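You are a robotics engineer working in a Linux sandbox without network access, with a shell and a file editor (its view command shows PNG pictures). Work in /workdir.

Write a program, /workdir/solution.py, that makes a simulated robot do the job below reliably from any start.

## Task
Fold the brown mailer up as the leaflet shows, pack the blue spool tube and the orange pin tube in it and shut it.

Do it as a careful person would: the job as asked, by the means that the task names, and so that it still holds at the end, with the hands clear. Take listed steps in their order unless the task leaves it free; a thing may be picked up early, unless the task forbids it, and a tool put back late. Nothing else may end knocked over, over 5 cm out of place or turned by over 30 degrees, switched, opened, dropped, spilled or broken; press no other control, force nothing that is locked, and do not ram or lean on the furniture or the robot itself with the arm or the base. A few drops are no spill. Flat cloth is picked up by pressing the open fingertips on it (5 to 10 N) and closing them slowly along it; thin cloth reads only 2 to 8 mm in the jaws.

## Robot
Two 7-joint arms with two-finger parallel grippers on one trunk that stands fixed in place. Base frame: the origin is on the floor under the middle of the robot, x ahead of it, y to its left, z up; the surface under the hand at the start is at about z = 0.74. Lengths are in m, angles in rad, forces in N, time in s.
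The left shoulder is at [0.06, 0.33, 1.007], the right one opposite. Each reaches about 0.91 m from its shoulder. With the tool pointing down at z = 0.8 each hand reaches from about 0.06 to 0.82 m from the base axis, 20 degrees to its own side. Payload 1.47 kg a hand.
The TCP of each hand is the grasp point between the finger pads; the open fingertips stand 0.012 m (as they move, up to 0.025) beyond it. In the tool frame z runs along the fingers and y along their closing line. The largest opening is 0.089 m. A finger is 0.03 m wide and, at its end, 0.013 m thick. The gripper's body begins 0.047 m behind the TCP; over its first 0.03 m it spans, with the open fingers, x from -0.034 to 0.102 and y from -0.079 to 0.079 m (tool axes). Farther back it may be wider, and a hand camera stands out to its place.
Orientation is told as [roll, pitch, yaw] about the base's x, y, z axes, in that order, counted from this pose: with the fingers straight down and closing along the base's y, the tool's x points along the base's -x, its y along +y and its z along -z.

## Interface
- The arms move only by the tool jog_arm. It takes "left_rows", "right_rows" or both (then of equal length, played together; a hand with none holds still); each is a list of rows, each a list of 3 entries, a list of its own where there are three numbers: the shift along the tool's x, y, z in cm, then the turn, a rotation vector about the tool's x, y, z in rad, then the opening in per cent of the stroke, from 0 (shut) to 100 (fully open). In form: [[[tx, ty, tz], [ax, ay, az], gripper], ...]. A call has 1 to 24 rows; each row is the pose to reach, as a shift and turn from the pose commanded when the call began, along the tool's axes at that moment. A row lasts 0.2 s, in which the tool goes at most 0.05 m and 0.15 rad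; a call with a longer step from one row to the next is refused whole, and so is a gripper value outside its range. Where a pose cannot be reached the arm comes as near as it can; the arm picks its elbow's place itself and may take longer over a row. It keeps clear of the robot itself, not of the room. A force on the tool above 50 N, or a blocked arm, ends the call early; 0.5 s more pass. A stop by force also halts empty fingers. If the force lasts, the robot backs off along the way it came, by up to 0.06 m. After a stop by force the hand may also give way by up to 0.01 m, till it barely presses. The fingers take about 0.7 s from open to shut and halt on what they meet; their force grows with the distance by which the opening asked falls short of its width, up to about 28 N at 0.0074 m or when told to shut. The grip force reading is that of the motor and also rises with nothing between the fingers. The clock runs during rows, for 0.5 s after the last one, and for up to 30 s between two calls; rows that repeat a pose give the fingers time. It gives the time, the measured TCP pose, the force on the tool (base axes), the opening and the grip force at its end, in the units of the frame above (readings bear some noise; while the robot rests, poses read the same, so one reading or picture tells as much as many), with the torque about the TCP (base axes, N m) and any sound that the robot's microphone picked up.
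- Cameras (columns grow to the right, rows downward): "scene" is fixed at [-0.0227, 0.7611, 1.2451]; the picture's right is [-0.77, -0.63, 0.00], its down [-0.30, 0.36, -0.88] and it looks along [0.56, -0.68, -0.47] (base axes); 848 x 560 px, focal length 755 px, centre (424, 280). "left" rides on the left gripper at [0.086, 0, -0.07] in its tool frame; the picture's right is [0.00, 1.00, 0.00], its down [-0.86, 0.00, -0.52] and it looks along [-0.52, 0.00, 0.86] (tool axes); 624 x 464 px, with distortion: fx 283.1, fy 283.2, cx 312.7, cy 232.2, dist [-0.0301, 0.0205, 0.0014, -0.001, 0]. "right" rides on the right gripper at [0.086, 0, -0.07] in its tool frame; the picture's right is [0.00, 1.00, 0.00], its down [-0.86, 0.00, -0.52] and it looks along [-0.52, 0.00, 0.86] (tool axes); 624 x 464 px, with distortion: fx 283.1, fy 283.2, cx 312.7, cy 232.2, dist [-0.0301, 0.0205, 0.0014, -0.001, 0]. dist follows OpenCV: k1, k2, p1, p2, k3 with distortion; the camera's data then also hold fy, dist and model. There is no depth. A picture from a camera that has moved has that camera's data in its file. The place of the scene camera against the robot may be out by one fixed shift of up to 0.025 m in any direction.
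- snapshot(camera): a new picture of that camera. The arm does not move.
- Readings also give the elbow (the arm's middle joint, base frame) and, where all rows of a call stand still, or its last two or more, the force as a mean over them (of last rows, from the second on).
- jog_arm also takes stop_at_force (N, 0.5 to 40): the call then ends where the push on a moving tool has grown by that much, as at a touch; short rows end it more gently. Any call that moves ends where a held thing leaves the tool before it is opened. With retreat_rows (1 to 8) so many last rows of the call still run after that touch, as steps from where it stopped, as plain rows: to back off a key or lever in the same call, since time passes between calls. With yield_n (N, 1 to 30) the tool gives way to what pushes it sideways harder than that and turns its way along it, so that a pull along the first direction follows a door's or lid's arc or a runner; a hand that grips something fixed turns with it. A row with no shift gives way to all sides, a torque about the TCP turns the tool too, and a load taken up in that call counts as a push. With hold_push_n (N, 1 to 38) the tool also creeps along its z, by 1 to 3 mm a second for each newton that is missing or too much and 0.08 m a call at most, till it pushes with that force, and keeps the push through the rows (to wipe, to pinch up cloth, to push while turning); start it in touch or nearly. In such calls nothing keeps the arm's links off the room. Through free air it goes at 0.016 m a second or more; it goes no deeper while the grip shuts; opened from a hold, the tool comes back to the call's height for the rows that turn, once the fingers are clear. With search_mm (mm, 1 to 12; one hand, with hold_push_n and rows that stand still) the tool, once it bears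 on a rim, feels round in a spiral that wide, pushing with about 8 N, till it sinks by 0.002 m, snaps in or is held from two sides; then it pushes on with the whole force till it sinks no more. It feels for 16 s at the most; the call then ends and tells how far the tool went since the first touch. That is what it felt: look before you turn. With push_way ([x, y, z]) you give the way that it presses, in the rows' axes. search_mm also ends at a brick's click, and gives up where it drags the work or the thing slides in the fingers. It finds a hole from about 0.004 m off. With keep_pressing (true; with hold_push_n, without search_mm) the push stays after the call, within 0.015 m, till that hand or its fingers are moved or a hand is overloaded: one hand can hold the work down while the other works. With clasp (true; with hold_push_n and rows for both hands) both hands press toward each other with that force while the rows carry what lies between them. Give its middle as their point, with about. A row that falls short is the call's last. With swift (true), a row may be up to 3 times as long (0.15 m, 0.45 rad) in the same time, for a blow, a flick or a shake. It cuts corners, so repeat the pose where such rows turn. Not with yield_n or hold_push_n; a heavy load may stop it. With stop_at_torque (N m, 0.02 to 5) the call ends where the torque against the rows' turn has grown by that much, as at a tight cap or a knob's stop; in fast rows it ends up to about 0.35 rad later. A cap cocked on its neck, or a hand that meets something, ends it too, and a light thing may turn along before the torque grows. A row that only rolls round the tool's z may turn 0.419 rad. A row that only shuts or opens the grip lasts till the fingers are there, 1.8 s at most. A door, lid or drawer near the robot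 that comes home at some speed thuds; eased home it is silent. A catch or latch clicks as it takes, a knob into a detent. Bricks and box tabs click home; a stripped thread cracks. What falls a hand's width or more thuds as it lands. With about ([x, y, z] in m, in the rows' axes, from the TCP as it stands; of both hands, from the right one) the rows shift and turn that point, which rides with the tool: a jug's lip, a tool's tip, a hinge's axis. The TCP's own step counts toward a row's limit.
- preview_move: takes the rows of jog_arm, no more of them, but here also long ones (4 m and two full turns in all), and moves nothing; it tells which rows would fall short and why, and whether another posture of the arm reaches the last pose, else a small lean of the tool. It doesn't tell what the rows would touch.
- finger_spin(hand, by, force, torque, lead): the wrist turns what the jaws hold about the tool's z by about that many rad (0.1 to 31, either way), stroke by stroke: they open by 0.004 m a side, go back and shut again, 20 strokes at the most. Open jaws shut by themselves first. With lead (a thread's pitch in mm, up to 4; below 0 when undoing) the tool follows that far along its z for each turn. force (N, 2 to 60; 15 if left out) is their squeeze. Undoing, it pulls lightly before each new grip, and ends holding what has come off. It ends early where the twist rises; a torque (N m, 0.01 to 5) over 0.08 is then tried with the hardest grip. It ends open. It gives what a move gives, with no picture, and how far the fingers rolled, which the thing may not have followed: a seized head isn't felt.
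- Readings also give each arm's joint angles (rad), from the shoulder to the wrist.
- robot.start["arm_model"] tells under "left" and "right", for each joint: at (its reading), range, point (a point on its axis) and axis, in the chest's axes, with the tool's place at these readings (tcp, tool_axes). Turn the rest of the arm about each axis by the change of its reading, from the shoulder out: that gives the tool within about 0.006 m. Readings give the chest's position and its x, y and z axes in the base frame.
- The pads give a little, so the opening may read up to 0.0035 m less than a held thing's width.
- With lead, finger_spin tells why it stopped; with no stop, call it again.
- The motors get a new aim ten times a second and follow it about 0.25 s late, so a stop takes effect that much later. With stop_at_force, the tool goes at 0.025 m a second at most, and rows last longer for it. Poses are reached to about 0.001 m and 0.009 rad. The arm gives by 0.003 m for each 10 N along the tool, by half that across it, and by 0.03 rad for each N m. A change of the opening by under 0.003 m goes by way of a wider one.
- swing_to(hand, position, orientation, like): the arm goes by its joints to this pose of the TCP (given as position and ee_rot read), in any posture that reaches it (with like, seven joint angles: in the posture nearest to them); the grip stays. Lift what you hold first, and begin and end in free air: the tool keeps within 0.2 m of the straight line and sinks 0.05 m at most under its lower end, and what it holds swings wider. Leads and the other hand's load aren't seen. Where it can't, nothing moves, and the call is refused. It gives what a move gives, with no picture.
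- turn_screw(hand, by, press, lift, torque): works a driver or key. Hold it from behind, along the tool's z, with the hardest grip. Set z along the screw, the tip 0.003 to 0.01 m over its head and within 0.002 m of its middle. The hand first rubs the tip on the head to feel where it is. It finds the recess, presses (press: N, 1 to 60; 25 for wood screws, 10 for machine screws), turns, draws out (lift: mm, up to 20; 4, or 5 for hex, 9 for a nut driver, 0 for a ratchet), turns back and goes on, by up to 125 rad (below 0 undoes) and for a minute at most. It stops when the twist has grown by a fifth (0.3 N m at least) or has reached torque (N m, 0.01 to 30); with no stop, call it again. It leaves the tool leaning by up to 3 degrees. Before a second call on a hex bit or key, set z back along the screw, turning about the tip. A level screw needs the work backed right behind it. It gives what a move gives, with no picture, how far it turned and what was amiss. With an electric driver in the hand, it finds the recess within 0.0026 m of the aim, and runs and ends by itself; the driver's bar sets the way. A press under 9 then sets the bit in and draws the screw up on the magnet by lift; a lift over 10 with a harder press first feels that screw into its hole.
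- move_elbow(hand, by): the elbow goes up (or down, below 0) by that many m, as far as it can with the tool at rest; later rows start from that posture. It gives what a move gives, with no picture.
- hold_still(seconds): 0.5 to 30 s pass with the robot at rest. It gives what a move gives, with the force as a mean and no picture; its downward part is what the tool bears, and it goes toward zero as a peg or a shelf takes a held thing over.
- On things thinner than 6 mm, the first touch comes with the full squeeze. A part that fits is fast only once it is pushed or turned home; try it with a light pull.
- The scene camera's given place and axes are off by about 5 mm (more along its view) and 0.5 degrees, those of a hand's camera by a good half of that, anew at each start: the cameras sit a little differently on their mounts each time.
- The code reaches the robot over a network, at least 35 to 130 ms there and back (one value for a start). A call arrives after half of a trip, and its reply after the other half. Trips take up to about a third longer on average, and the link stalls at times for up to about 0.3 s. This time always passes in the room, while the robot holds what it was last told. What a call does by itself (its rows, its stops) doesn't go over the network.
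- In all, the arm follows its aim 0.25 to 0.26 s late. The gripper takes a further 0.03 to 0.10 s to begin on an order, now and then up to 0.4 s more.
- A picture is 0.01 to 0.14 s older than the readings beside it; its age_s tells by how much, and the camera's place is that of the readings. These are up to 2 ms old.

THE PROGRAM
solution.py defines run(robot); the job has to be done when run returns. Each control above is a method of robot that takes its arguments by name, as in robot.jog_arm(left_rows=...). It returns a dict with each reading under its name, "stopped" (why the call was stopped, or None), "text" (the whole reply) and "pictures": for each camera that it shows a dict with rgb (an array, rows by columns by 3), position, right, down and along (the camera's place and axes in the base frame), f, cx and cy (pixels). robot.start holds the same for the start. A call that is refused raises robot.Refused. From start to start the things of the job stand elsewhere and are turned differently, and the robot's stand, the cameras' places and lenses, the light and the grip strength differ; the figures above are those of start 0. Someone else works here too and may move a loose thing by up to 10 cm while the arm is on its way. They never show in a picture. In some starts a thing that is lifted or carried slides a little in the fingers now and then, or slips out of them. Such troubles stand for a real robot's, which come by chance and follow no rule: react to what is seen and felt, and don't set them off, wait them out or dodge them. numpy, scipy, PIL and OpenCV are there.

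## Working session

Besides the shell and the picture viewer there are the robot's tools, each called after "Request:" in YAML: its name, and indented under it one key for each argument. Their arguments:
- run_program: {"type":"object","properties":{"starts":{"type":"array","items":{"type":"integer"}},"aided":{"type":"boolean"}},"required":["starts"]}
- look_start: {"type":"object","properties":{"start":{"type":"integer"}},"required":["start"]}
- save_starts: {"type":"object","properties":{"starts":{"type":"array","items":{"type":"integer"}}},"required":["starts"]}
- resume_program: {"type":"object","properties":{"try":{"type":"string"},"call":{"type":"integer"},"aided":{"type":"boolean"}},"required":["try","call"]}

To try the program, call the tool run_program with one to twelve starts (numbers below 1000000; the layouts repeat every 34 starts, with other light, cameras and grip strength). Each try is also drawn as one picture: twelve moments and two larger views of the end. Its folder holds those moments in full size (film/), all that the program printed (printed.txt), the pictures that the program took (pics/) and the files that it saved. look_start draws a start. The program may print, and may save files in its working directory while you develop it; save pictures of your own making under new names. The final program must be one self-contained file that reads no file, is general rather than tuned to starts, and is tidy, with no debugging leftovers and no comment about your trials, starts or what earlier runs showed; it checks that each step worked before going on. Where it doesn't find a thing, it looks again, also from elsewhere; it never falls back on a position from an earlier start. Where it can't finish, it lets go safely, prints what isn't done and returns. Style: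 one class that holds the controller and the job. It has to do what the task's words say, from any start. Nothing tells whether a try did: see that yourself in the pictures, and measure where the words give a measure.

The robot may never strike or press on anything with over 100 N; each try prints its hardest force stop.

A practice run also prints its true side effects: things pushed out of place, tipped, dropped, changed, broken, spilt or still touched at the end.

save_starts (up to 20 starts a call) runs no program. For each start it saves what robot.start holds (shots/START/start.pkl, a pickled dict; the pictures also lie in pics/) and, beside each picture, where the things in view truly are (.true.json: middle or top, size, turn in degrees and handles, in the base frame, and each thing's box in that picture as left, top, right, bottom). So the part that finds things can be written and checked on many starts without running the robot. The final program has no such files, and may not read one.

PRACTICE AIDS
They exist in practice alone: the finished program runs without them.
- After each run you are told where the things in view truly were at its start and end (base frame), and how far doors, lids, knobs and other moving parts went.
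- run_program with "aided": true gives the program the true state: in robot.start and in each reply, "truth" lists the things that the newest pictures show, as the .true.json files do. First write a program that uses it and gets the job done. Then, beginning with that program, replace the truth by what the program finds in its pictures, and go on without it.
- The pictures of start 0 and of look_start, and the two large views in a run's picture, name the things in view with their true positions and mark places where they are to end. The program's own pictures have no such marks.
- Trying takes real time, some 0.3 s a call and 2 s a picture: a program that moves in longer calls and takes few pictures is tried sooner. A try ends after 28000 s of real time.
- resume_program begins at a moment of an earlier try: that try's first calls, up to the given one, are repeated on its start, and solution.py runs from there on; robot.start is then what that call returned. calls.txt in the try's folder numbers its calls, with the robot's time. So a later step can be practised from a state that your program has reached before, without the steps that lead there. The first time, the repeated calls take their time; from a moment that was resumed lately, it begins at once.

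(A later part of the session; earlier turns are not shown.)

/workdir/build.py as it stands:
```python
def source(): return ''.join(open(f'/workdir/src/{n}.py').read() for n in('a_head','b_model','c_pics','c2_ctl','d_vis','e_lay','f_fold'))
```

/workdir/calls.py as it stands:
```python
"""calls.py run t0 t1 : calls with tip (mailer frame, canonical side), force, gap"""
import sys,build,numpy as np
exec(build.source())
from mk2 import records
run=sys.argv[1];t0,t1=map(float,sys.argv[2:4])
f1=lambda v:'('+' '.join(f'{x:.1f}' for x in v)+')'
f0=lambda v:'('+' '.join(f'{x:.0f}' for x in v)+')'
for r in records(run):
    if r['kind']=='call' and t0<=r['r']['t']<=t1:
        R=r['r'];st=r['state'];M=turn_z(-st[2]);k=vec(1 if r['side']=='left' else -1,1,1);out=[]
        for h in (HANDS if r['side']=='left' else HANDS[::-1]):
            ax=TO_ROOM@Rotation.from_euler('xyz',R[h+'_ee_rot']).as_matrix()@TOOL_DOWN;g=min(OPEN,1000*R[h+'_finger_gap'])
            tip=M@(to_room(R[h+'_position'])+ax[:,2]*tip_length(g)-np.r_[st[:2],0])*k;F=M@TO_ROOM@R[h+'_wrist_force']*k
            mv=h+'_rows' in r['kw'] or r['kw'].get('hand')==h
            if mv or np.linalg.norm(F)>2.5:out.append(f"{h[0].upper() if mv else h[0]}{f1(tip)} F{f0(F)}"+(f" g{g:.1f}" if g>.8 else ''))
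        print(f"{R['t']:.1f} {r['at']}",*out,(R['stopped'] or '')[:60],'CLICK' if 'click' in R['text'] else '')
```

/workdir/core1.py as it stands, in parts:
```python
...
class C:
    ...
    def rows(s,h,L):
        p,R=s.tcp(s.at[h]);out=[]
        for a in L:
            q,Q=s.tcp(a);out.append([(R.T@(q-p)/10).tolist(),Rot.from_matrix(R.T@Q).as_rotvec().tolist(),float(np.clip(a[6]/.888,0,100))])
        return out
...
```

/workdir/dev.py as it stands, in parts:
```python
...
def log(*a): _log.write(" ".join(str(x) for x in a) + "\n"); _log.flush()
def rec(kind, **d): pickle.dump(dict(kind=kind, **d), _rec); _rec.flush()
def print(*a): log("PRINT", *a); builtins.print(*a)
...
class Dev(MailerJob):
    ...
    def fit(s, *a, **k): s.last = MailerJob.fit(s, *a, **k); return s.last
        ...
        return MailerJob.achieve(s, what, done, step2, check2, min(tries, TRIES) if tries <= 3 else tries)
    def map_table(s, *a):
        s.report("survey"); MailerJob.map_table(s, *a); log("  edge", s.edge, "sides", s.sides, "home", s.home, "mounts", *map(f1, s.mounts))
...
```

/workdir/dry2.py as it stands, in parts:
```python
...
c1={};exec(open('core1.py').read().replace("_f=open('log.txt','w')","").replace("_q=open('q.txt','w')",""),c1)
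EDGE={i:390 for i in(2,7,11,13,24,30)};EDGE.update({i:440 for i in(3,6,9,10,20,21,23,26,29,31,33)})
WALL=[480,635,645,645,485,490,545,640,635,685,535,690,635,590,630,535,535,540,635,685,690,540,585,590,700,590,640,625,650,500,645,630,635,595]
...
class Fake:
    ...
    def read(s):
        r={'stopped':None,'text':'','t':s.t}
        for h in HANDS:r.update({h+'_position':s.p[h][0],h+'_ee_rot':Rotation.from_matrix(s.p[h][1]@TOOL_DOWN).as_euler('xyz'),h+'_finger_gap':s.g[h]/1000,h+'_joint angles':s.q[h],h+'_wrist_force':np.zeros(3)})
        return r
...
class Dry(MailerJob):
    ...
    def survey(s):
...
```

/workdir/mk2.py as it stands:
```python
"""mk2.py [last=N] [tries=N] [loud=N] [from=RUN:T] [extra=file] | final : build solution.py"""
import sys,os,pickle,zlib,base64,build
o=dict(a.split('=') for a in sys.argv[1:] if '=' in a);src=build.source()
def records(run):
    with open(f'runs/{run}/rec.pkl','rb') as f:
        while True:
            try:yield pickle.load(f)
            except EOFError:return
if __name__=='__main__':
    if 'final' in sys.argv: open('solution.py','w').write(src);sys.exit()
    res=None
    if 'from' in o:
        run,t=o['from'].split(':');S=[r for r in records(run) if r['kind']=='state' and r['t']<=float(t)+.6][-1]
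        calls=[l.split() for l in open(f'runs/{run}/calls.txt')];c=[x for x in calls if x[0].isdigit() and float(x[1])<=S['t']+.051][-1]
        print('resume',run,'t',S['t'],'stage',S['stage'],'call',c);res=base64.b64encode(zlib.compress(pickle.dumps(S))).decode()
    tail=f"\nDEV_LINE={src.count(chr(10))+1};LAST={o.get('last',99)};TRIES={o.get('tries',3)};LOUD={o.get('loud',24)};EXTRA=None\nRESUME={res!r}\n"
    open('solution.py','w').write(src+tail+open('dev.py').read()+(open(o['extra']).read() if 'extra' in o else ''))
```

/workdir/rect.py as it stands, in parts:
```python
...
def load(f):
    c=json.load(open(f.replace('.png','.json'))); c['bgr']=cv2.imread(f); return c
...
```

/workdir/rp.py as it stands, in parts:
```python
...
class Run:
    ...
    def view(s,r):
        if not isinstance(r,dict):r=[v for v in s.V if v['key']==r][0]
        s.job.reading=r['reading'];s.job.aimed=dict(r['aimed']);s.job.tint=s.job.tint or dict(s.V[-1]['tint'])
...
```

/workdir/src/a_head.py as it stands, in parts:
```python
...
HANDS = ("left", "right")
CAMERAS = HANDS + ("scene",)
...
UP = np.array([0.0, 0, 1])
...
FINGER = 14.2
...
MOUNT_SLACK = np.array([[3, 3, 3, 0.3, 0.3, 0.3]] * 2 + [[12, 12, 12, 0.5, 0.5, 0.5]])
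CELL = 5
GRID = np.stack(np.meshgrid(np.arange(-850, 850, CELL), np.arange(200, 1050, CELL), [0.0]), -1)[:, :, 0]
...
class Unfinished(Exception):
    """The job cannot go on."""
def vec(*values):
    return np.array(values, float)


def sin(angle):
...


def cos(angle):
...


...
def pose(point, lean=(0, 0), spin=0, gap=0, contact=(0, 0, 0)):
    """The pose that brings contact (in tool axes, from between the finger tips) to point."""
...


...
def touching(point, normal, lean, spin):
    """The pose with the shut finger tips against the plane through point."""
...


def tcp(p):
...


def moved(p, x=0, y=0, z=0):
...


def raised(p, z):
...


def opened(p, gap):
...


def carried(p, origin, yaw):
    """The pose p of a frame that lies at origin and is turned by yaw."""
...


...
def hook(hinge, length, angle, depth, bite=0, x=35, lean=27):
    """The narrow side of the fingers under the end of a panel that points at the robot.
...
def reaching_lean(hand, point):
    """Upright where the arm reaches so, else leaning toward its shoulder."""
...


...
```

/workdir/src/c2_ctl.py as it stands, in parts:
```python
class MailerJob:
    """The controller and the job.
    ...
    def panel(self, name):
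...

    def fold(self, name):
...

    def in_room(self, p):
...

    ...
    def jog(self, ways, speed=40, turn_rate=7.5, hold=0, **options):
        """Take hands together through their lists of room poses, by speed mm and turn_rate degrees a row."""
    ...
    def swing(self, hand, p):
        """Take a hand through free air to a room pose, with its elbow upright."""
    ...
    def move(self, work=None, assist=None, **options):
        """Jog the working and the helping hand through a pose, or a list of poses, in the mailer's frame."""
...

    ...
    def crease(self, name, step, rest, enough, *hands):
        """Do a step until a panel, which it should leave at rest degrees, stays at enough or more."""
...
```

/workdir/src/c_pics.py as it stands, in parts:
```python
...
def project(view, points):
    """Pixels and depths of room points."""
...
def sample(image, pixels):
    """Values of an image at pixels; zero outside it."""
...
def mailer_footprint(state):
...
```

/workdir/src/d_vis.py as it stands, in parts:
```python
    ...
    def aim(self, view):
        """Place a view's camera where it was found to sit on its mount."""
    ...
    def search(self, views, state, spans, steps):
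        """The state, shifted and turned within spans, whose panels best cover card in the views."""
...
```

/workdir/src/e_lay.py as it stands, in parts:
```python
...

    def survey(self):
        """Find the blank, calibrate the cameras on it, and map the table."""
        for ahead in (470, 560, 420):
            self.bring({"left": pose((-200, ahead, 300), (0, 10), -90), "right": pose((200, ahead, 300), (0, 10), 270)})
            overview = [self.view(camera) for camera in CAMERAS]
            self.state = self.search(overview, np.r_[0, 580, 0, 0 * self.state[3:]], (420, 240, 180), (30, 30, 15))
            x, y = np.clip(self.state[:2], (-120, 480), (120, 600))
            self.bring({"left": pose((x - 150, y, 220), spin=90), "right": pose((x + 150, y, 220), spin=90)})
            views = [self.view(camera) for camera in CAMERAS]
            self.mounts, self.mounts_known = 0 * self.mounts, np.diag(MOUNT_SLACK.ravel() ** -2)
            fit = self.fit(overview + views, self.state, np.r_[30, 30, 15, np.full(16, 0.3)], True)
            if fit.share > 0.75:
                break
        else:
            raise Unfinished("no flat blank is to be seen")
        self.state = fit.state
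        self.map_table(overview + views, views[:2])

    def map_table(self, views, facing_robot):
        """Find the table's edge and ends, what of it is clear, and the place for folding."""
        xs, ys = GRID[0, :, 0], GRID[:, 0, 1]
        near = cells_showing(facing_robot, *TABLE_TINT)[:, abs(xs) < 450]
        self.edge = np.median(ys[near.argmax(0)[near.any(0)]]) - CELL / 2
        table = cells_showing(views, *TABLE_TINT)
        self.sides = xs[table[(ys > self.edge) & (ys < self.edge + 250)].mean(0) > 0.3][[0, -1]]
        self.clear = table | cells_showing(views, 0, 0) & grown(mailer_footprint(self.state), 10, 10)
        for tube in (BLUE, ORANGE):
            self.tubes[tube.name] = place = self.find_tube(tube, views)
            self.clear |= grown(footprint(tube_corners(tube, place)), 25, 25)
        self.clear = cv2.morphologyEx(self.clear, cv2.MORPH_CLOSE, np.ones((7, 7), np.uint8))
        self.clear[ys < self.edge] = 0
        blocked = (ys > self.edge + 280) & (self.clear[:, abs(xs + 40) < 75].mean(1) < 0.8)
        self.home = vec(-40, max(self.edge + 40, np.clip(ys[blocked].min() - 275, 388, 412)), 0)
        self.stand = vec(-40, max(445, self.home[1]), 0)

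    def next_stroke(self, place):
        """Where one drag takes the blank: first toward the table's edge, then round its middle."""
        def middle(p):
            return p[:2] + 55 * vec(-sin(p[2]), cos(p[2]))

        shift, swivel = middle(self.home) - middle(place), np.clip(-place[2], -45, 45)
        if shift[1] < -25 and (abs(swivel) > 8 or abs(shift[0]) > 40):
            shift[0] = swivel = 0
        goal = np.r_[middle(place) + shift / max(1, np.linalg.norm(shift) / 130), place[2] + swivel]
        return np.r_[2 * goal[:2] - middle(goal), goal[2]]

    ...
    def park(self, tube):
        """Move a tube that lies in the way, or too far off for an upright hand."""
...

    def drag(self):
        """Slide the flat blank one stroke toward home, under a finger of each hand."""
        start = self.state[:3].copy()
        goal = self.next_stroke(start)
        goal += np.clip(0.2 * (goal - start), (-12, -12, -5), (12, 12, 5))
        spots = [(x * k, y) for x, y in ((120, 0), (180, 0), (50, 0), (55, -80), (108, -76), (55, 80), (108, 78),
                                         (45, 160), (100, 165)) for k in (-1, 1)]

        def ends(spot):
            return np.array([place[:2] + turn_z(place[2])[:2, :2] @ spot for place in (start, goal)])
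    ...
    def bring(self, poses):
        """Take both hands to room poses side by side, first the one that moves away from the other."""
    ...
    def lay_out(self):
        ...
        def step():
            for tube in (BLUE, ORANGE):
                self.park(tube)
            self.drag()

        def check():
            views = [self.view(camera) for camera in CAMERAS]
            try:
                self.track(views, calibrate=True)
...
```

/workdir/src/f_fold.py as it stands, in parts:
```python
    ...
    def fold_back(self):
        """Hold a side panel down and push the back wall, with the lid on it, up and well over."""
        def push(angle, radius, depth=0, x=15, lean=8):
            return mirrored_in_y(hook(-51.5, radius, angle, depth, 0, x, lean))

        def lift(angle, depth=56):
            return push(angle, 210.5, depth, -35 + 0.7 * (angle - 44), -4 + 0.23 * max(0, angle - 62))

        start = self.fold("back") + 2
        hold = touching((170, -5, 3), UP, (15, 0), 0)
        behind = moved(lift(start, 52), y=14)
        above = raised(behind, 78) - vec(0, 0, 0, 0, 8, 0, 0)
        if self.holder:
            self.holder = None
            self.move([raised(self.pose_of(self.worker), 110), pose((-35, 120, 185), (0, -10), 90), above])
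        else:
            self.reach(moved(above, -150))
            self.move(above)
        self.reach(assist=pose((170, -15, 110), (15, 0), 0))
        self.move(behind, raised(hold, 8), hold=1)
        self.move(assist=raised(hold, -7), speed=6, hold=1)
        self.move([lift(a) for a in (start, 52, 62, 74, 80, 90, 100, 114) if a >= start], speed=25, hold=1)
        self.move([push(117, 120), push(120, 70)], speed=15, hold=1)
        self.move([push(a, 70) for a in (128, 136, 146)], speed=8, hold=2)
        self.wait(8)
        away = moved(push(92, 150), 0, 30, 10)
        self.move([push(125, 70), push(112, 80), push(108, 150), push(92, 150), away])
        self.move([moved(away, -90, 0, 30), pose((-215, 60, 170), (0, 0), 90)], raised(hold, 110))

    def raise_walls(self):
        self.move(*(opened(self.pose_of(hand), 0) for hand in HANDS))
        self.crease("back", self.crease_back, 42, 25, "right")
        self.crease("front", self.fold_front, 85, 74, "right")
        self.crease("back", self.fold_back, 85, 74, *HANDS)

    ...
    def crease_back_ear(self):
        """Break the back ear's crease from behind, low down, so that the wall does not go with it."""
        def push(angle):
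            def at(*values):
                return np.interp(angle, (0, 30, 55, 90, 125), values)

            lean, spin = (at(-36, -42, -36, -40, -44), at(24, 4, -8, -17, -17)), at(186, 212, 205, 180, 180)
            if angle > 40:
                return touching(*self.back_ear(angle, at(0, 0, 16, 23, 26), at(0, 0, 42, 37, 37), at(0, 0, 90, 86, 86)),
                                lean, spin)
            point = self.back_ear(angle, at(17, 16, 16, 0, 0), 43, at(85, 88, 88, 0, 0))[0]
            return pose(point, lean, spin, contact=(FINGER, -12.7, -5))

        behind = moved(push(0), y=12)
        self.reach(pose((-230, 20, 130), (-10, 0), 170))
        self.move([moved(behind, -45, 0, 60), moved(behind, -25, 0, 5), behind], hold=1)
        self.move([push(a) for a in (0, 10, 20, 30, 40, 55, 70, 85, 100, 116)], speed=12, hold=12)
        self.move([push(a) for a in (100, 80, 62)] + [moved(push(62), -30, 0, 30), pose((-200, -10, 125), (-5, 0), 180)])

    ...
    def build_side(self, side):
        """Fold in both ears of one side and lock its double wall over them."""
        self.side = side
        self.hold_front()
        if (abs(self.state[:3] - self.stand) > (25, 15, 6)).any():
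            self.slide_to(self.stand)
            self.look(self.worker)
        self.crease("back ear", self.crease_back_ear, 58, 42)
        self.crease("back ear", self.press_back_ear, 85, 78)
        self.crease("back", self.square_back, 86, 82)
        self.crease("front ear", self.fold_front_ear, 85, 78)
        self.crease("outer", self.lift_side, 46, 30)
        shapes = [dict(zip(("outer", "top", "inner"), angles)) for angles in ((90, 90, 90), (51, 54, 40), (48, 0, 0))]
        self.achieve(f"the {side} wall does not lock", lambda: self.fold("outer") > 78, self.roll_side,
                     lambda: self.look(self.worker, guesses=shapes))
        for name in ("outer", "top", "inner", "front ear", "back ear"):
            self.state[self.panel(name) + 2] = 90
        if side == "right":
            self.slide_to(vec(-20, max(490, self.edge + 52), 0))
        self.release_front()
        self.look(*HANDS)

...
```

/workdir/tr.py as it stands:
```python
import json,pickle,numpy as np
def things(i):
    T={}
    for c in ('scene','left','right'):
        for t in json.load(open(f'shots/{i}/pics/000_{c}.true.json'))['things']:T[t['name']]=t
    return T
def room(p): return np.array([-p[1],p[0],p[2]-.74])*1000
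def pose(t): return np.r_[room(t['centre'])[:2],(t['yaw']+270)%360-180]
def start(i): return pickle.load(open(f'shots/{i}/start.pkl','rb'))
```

```bash
cd /workdir; cat > t10.py <<'EOF'
from rp import *
import tr
FF=pickle.load(open('flatfit.pkl','rb'));out=[]
for i in range(34):
    s=tr.start(i);j=MailerJob(SimpleNamespace(start=s));j.mounts=FF[i][1];v=j.view('scene',s['pictures']['scene'])
    ys=np.arange(220,480,2.);P=np.stack(np.meshgrid(np.arange(-350,300,10.),ys,[0.]),-1)[:,:,0];px=project(v,P)[0]
    tab=((abs(v.red+.29)<.07)&(abs(v.yellow+.19)<.09)).astype('f4');T=sample(tab,px);L=sample(v.light,px)
    a=ys[np.argmax(T.mean(1)>.4)];d=np.median(L[2:]-L[:-2],1);k=(ys[1:-1]>a+4)&(ys[1:-1]<a+40);b=ys[1:-1][k][abs(d[k]).argmax()]
    out.append(f'{i}:{a:.0f}/{b:.0f}')
print(' '.join(out))
EOF
python3 t10.py
```

```text
0:278/290 1:340/346 2:396/426 3:390/420 4:334/342 5:338/344 6:426/444 7:380/398 8:320/342 9:428/444 10:434/444 11:392/398 12:330/344 13:372/388 14:338/344 15:280/298 16:274/294 17:326/342 18:260/270 19:336/342 20:446/452 21:430/446 22:344/350 23:426/440 24:382/392 25:334/344 26:410/416 27:322/342 28:346/384 29:438/444 30:376/392 31:426/442 32:350/384 33:428/442
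```

```bash
cd /workdir
cat > x1.py <<'EOF'
def EXTRA(s):
    s.jog({h:[opened(s.aimed[h],0)] for h in HANDS})
    s.swing("left",pose((-250,480,200),(0,0),90))
    for X in (-120,-40,40):
        for lean in (27,20,14):
            s.state[:3]=X,400,0
            s.swing("right",s.in_room(moved(hook(51.5,161.4,0,14,0,35,lean),0,0,120)))
            place,axes=tcp(s.aimed["right"]);rows=[];Ys=(400,385,370,355,340,325,310)
            for Y in Ys:
                s.state[:3]=X,Y,0;p=s.in_room(moved(hook(51.5,161.4,0,14,0,35,lean),0,-12))
                rows.append([(axes.T@(tcp(p)[0]-place)/10).tolist(),Rotation.from_matrix(axes.T@tcp(p)[1]).as_rotvec().tolist(),0])
            r=s.robot.preview_move(right_rows=rows);log(X,lean,np.round(s.reading["right_joint angles"],2).tolist(),r["text"][:420])
    s.view("scene");s.view("right")
EOF
python3 mk2.py extra=x1.py
```

```text
(no output)
```

Request:
run_program:
  starts: [18]
  aided: true

```text
start 18: the program ran to its end; ended at 20 s after 25 calls; force stops 0; side effects: none; picture: runs/043_start18/film.png
truly, at the start (base frame, m): brown mailer middle [0.524, -0.006, 0.741], turned -11.0 degrees; blue spool tube middle [0.476, 0.33, 0.753], turned -106.0 degrees; brown mailer inside top [0.525, -0.002, 0.743], turned -11.0 degrees; orange pin tube middle [0.413, -0.321, 0.753], turned -159.0 degrees; brown mailer left lid wing middle [0.457, 0.17, 0.741], turned to 0.0 degrees (shut 90.0, open 0.0); brown mailer tuck flap middle [0.568, 0.226, 0.741], turned to -0.0 degrees (shut 90.0, open 0.0); brown mailer lid middle [0.554, 0.152, 0.741], turned to -0.0 degrees (shut 90.0, open 0.0); brown mailer left back ear middle [0.433, 0.092, 0.741], turned to 0.0 degrees (shut 90.0, open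 0.0); brown mailer back wall middle [0.539, 0.074, 0.741], turned to -0.0 degrees (shut 90.0, open 0.0); brown mailer right front ear middle [0.615, -0.104, 0.741], turned to -0.0 degrees (shut 90.0, open 0.0); brown mailer right lid wing middle [0.651, 0.134, 0.741], turned to 0.0 degrees (shut 90.0, open 0.0); brown mailer front wall middle [0.509, -0.085, 0.741], turned to 0.0 degrees (shut 90.0, open 0.0); brown mailer left outer wall middle [0.408, 0.016, 0.741], turned to -0.0 degrees (shut 90.0, open 0.0); brown mailer left wall top middle [0.376, 0.022, 0.741], turned to -0.0 degrees (shut 90.0, open 0.0); brown mailer left inner wall middle [0.344, 0.028, 0.741], turned to -0.0 degrees (shut 90.0, open 0.0); brown mailer right back ear middle [0.644, 0.052, 0.741], turned to 0.0 degrees (shut 90.0, open 0.0)
truly, at the end (base frame, m): brown mailer middle [0.524, -0.006, 0.741], turned -11.0 degrees; blue spool tube middle [0.476, 0.33, 0.753], turned -106.0 degrees; brown mailer inside top [0.525, -0.002, 0.743], turned -11.0 degrees; orange pin tube middle [0.413, -0.321, 0.753], turned -159.0 degrees; brown mailer left inner wall middle [0.344, 0.028, 0.741], turned to -0.0 degrees (shut 90.0, open 0.0); brown mailer left front ear middle [0.404, -0.064, 0.741], turned to -0.0 degrees (shut 90.0, open 0.0); brown mailer left wall top middle [0.376, 0.022, 0.741], turned to -0.0 degrees (shut 90.0, open 0.0); brown mailer left outer wall middle [0.408, 0.016, 0.741], turned to -0.0 degrees (shut 90.0, open 0.0); brown mailer left lid wing middle [0.457, 0.17, 0.741], turned to 0.0 degrees (shut 90.0, open 0.0); brown mailer tuck flap middle [0.568, 0.226, 0.741], turned to -0.0 degrees (shut 90.0, open 0.0); brown mailer lid middle [0.554, 0.152, 0.741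], turned to -0.0 degrees (shut 90.0, open 0.0); brown mailer left back ear middle [0.433, 0.092, 0.741], turned to 0.0 degrees (shut 90.0, open 0.0); brown mailer front wall middle [0.509, -0.085, 0.741], turned to 0.0 degrees (shut 90.0, open 0.0); brown mailer back wall middle [0.539, 0.074, 0.741], turned to -0.0 degrees (shut 90.0, open 0.0); brown mailer right lid wing middle [0.651, 0.134, 0.741], turned to 0.0 degrees (shut 90.0, open 0.0); brown mailer right back ear middle [0.644, 0.052, 0.741], turned to 0.0 degrees (shut 90.0, open 0.0)
truly, parts that move: brown mailer left lid wing turns from 90 (shut) to 0 (open) degrees: 0 at the start, 0 to 0 on the way, 0 at the end; brown mailer tuck flap turns from 90 (shut) to 0 (open) degrees: -0 at the start, -0 to -0 on the way, -0 at the end; brown mailer lid turns from 90 (shut) to 0 (open) degrees: -0 at the start, -0 to -0 on the way, -0 at the end; brown mailer left back ear turns from 90 (shut) to 0 (open) degrees: 0 at the start, 0 to 0 on the way, 0 at the end; brown mailer back wall turns from 90 (shut) to 0 (open) degrees: -0 at the start, -0 to -0 on the way, -0 at the end; brown mailer right front ear turns from 90 (shut) to 0 (open) degrees: -0 at the start, -0 to -0 on the way, -0 at the end; brown mailer right lid wing turns from 90 (shut) to 0 (open) degrees: 0 at the start, 0 to 0 on the way, 0 at the end; brown mailer front wall turns from 90 (shut) to 0 (open) degrees: 0 at the start, 0 to 0 on the way, 0 at the end
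```

```bash
cd /workdir; cat runs/043_start18/log.txt | cut -c1-520
```

```text
  REFUSED swing_to ? it found no way there; nothing moved
-120 27 [-1.02, -0.12, 2.26, 2.35, -0.61, 0.65, -1.41] right hand would fall short: row 7 (row 7: the arm would meet the robot's body; short by 0.01 m and 0.0 rad; no clear posture reaches the last pose from here)
  REFUSED swing_to ? it found no way there; nothing moved
-120 20 [-1.07, -0.1, 2.27, 2.33, -0.41, 0.65, -1.62] right hand would fall short: row 7 (row 7: the arm would meet the robot's body; short by 0.008 m and 0.0 rad; no clear posture reaches the last pose from here)
  REFUSED swing_to ? it found no way there; nothing moved
-120 14 [-1.12, -0.11, 2.29, 2.31, -0.23, 0.67, -1.8] right hand would fall short: row 7 (row 7: the arm would meet the robot's body; short by 0.007 m and 0.0 rad; no clear posture reaches the last pose from here)
-40 27 [1.08, -0.15, 0.07, 2.61, -0.77, 0.63, -1.36] right hand would fall short: row 7 (row 7: the arm would meet the robot's body; short by 0.009 m and 0.0 rad; no clear posture reaches the last pose from here)
-40 20 [1.1, -0.16, 0.02, 2.59, -0.55, 0.62, -1.58] right hand would fall short: row 7 (row 7: the arm would meet the robot's body; short by 0.008 m and 0.0 rad; no clear posture reaches the last pose from here)
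-40 14 [1.11, -0.15, -0.03, 2.56, -0.38, 0.65, -1.77] right hand would fall short: row 7 (row 7: the arm would meet the robot's body; short by 0.007 m and 0.0 rad; no clear posture reaches the last pose from here)
40 27 [1.01, -0.43, 0.02, 2.86, -0.76, 0.59, -1.49] right hand would fall short: row 7 (row 7: the arm would meet the robot's body; short by 0.009 m and 0.0 rad; no clear posture reaches the last pose from here)
40 20 [0.99, -0.42, 0.01, 2.83, -0.53, 0.6, -1.72] right hand would fall short: row 7 (row 7: the arm would meet the robot's body; short by 0.008 m and 0.0 rad; no clear posture reaches the last pose from here)
40 14 [0.98, -0.4, -0.03, 2.79, -0.36, 0.64, -1.9] right hand would fall short: row 7 (row 7: the arm would meet the robot's body; short by 0.007 m and 0.0 rad; no clear posture reaches the last pose from here)
== end t=20 real=33
```

```bash
cd /workdir; python3 -c "
import tr
print([(i,max(abs(t.get('now',0)) for t in tr.things(i).values())) for i in range(34) if max(abs(t.get('now',0)) for t in tr.things(i).values())>0.05])"; sed -n 80,200p dry2.py
```

```text
[(0, 0.8), (14, 1.2), (22, 1.7), (29, 0.5)]
        non=cv2.morphologyEx(non.astype('u1'),cv2.MORPH_OPEN,np.ones((9,21),'u1'));s.robot.leaf=leaf=np.maximum.accumulate(non&(abs(GRID[...,0]-WALL[i]+620)<260),0)
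        global cells_showing_
        old=cells_showing;globals()['cells_showing']=lambda v,r,y:(rect&(1-leaf))*np.uint8(r<0)
        s.map_table(0,0);globals()['cells_showing']=old
        s.bring({"left":pose((-200,470,300),(0,10),-90),"right":pose((200,470,300),(0,10),270)})
        x,y=np.clip(s.state[:2],(-120,480),(120,600))
        s.bring({"left":pose((x-150,y,220),spin=90),"right":pose((x+150,y,220),spin=90)})
        s.log=[f'{i} home{s.home[:2]}'];s.sweep=s.needed_room();s.first=s.state.copy();s.t0=dict(s.true)
    def tube_in(s,views,tube,height=0):return s.true[tube.name]
    def track(s,views,guesses=({},),calibrate=False):pass
    def look(s,*hands,guesses=({},),calibrate=False):
        for n,a in guesses[0].items():s.state[s.panel(n)+2]=a
        MailerJob.look(s,*hands)
    def gap(s,h):
        g=MailerJob.gap(s,h);return max(g,3) if not s.busy else g+8*(abs(g-18)<1 or abs(g-74)<1)
    def pick(s,tube,by_ends):s.busy=tube;s.log.append(tube.name[0]);return MailerJob.pick(s,tube,by_ends)
    def set_down(s,tube,way,down,gap):
        MailerJob.set_down(s,tube,way,down,gap);s.true[tube.name]=s.tubes[tube.name]=np.r_[down[:2],down[5]+90*(down[6]>50),3*s.state[3:].any()];s.log.append('' if s.state[3:].any() else str(down[:2]))
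    def achieve(s,*a):MailerJob.achieve(s,*a);s.busy=None
    def drag(s):s.n+=1;MailerJob.drag(s)
ims=[]
for i in map(int,sys.argv[2:]):
    r=Fake(i);j=r.job=Dry(r);st=j.stages()
    try:
        for k,(n,f) in enumerate(st):
            if sys.argv[1]=='lay' and k==2:j.state[3:]=90;j.state[5:7]=0;j.state[[9,15]]=0;j.state[:2]=(-20,490);j.move(*(opened(j.pose_of(h),0) for h in HANDS));j.look(*HANDS)
            if k==2:parked=dict(j.tubes)
            if sys.argv[1]=='full' or k in(0,1,5,6):f()
    except Unfinished as e:print('UNFINISHED',e);parked=dict(j.tubes)
    print(*j.log,'drags',j.n,'t',round(r.t),'LEAF-SWEPT' if (j.sweep&r.leaf).any() else '')
    for k,v in r.notes.items():print('   ',k,' '.join(f'{a}={b}' for a,b in v.items()))
    im=np.stack([j.clear*90+j.sweep*60]*3,-1);im[mailer_footprint(j.first)>0]=(80,130,180);im[r.leaf>0]=255
    for t,c in((BLUE,(255,80,0)),(ORANGE,(0,120,255))):im[footprint(tube_corners(t,j.t0[t.name]))>0]=np.array(c)//2;im[footprint(tube_corners(t,parked[t.name]))>0]=c
    im=im[::-1][30:160,20:320].copy();cv2.putText(im,str(i),(5,15),0,.5,(0,0,255));ims.append(im)
while len(ims)%5:ims.append(0*im)
cv2.imwrite(f'view/d{sys.argv[2]}.png',np.vstack([np.hstack(ims[k:k+5]) for k in range(0,len(ims),5)]))
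```

```bash
cd /workdir; cat > ed.py <<'EOF'
def sub(f,a,b,n=1):
    p=f'/workdir/src/{f}.py' if '.' not in f else '/workdir/'+f;s=open(p).read();assert s.count(a)>=1,(f,a[:60]);assert n==0 or s.count(a)==n,(f,a[:60],s.count(a));open(p,'w').write(s.replace(a,b))
def between(f,a,b,new):
    p=f'/workdir/src/{f}.py';s=open(p).read();i=s.index(a);k=s.index(b,i+1);open(p,'w').write(s[:i]+new+s[k:])
EOF
python3 - <<'EOF'
from ed import *
between('e_lay','    def survey(self):','    def map_table','''    def survey(self):
        """Find the blank, calibrate the cameras on it from two sides, and map the table."""
        slack = np.r_[30, 30, 15, np.full(16, 0.3)]
        for ahead in (470, 560, 420):
            self.mounts, self.mounts_known = 0 * self.mounts, np.diag(MOUNT_SLACK.ravel() ** -2)
            self.bring({"left": pose((-200, ahead, 300), (0, 10), -90), "right": pose((200, ahead, 300), (0, 10), 270)})
            overview = [self.view(camera) for camera in CAMERAS]
            state = self.search(overview, np.r_[0, 580, 0, 0 * self.state[3:]], (420, 240, 180), (30, 30, 15))
            first = self.fit(overview, state, slack, True)
            x, y = np.clip(first.state[:2], (-120, 480), (120, 600))
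            self.bring({"left": pose((x - 150, y, 220), spin=90), "right": pose((x + 150, y, 220), spin=90)})
            views = [self.view(camera) for camera in CAMERAS]
            second = self.fit(views, first.state, slack, True)
            if min(first.share, second.share) > 0.75:
                break
        else:
            raise Unfinished("no flat blank is to be seen")
        self.state = second.state
        for view in overview:
            self.aim(view)
        self.map_table(overview + views, views[:2])

''')
sub('e_lay','''        self.home = vec(-40, max(self.edge + 40, np.clip(ys[blocked].min() - 275, 388, 412)), 0)
''','''        self.home = vec(-40, max(self.edge + 40, min(self.edge + 78, ys[blocked].min() - 275, 412)), 0)
''')
sub('e_lay','''    def next_stroke(self, place):
        """Where one drag takes the blank: first toward the table's edge, then round its middle."""
        def middle(p):
            return p[:2] + 55 * vec(-sin(p[2]), cos(p[2]))

''','''    def wedged(self, place):
        """How deep the blank's far end lies under something that stands on the table."""
        under = mailer_footprint(np.r_[place, self.state[3:]]) & (1 - self.clear) & (GRID[..., 1] > place[1] + 190)
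        depth = CELL * under.sum(0).max()
        return depth if depth > CELL and abs(place[2]) < 40 and place[1] > self.home[1] + 10 else 0

    def next_stroke(self, place):
        """Where one stroke takes the blank: first toward the table's edge, then round its middle."""
        def middle(p):
            return p[:2] + 55 * vec(-sin(p[2]), cos(p[2]))

        if self.wedged(place):
            return place + vec(sin(place[2]), -cos(place[2]), 0) * min(self.wedged(place) + 40, place[1] - self.home[1])
''')
sub('e_lay','''    def drag(self):
''','''    def rake(self):
        """Draw a wedged blank out, with a finger of each hand behind a side panel."""
        start, goal = self.state[:3].copy(), self.next_stroke(self.state[:3])
        ways = {}
        for hand, x, spin in zip(HANDS, (-180, 180), (-90, 270)):
            lean = reaching_lean(hand, carried(pose((x, 75, 0)), start[:2], start[2]))
            ways[hand] = [touching(carried(pose((x, y + FINGER, 0)), place[:2], place[2])[:3], UP, lean, spin + start[2])
                          for y, place in ((60, start), (46, goal))]
        self.bring({hand: raised(way[0], 110) for hand, way in ways.items()})
        self.jog({hand: [raised(way[0], 14)] for hand, way in ways.items()}, hold=1)
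        self.jog(ways, speed=6, hold=1)
        self.jog({hand: [moved(way[1], 0, 4, 15), raised(way[1], 140)] for hand, way in ways.items()})
        self.state[:3] = goal

    def drag(self):
''')
sub('e_lay','''                self.park(tube)
            self.drag()
''','''                self.park(tube)
            if self.wedged(self.state[:3]):
                self.rake()
            else:
                self.drag()
''')
sub('f_fold','''        self.move([push(a, 70) for a in (128, 136, 146)], speed=8, hold=2)
''','''        self.move([push(a, 70) for a in (128, 136, 146, 156)], speed=8, hold=2)
''')
sub('f_fold','self.move([push(125, 70), push(112, 80)','self.move([push(140, 70), push(125, 70), push(112, 80)')
sub('f_fold','''        self.crease("back", self.fold_back, 85, 74, *HANDS)''','''        self.crease("back", self.fold_back, 90, 85, *HANDS)''')
sub('f_fold','''        behind = moved(push(0), y=12)
''','''        behind = moved(push(0), y=12 - 43 * sin(min(0, self.fold("back ear"))))
''')
sub('f_fold','''        self.crease("back", self.square_back, 86, 82)
        self.crease("front ear", self.fold_front_ear, 85, 78)
        self.crease("outer", self.lift_side, 46, 30)
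''','''        self.crease("back", self.square_back, 89, 85)
        self.crease("front ear", self.fold_front_ear, 85, 78)
        self.crease("outer", self.lift_side, 46, 30)
        self.crease("back", self.square_back, 89, 85)
''')
sub('dry2.py',"EDGE.update({i:440 for i in(3,6,9,10,20,21,23,26,29,31,33)})","EDGE.update({i:440 for i in(3,6,9,10,20,21,23,26,29,31,33)});EDGE.update({0:295,15:295,16:295,18:270,26:416,3:420})")
sub('dry2.py',"    def drag(s):s.n+=1","    def rake(s):s.log.append('rake');MailerJob.rake(s);s.log.append(str(s.state[:3]))\n    def drag(s):s.n+=1")
EOF
(python3 dry2.py full 18 0 > /tmp/a.txt 2>&1 &  python3 dry2.py lay 14 22 29 15 16 > /tmp/b.txt 2>&1; wait); cat /tmp/a.txt /tmp/b.txt | cut -c1-220
```

```text
18 home[-40. 350.] b [-425.  475.] o [345. 415.] b  o  drags 4 t 670 
    crease_back:1104 hh=6
0 home[-40. 376.] b [-425.  390.] o [180. 660.] rake [-139.  377.  -12.] b  o  drags 1 t 657 LEAF-SWEPT
    rake:918 lq7=0.0
    rake:919 lREACH=40 lq7=0.0
    rake:920 lq7=0.0 lREACH=6
    rake:921 lREACH=84 lq7=0.0
    crease_back:1104 hh=6
14 home[-40. 412.] b [-425.  480.] rake [ 32. 420.   3.] b  o  drags 1 t 135 LEAF-SWEPT
    rake:918 rq7=0.11
    rake:919 rq7=0.11
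    rake:920 rq7=0.12
    rake:921 rq7=0.14
22 home[-40. 400.] b [-480.  425.] o [345. 485.] rake [-219.  413.  -29.] b  o  drags 2 t 158 LEAF-SWEPT
    rake:918 lq7=0.0
    rake:919 lREACH=47 lq7=0.0
    rake:920 lq7=0.0
    rake:921 lREACH=7 lq7=0.0
    drag:948 ldrift=1.55 q=[-129.   84.  155.  198.  -89.  128. -305.][ 0. -0. -0.  0.  0. -0.  0. -0. -0. -0. -0. -0. -0.  0.  0.  0.]
29 home[-40. 482.] b [-510.  530.] o [180. 700.] b  o  drags 4 t 164 
15 home[-40. 376.] b [-460.  545.] o [145. 660.] b  o  drags 3 t 152 
16 home[-40. 376.] b [-425.  530.] o [345. 400.] b  o  drags 4 t 160 
```

```bash
cd /workdir; python3 - <<'EOF'
from ed import *
sub('e_lay','''        for hand, x, spin in zip(HANDS, (-180, 180), (-90, 270)):
            lean = reaching_lean(hand, carried(pose((x, 75, 0)), start[:2], start[2]))
            ways[hand] = [touching(carried(pose((x, y + FINGER, 0)), place[:2], place[2])[:3], UP, lean, spin + start[2])
                          for y, place in ((60, start), (46, goal))]
''','''        for hand, x in zip(HANDS, (-180, 180)):
            spot = carried(pose((x, 75, 0)), start[:2], start[2])
            finger = touching((x, 46 + FINGER, 0), UP, (0, -max(10, np.linalg.norm(reaching_lean(hand, spot)))), 90)
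            ways[hand] = [carried(moved(finger, y=14), start[:2], start[2]), carried(finger, goal[:2], goal[2])]
''')
EOF
(python3 dry2.py lay 0 14 > /tmp/a.txt 2>&1 &  python3 dry2.py lay 22 > /tmp/b.txt 2>&1; wait); cat /tmp/a.txt /tmp/b.txt | cut -c1-220; python3 mk2.py tries=2
```

```text
0 home[-40. 376.] b [-425.  390.] o [180. 660.] rake [-139.  377.  -12.] b  o  drags 1 t 143 LEAF-SWEPT
14 home[-40. 412.] b [-425.  480.] rake [ 32. 420.   3.] b  o  drags 1 t 124 LEAF-SWEPT
22 home[-40. 400.] b [-480.  425.] o [345. 485.] rake [-219.  413.  -29.] b  o  drags 2 t 150 LEAF-SWEPT
```

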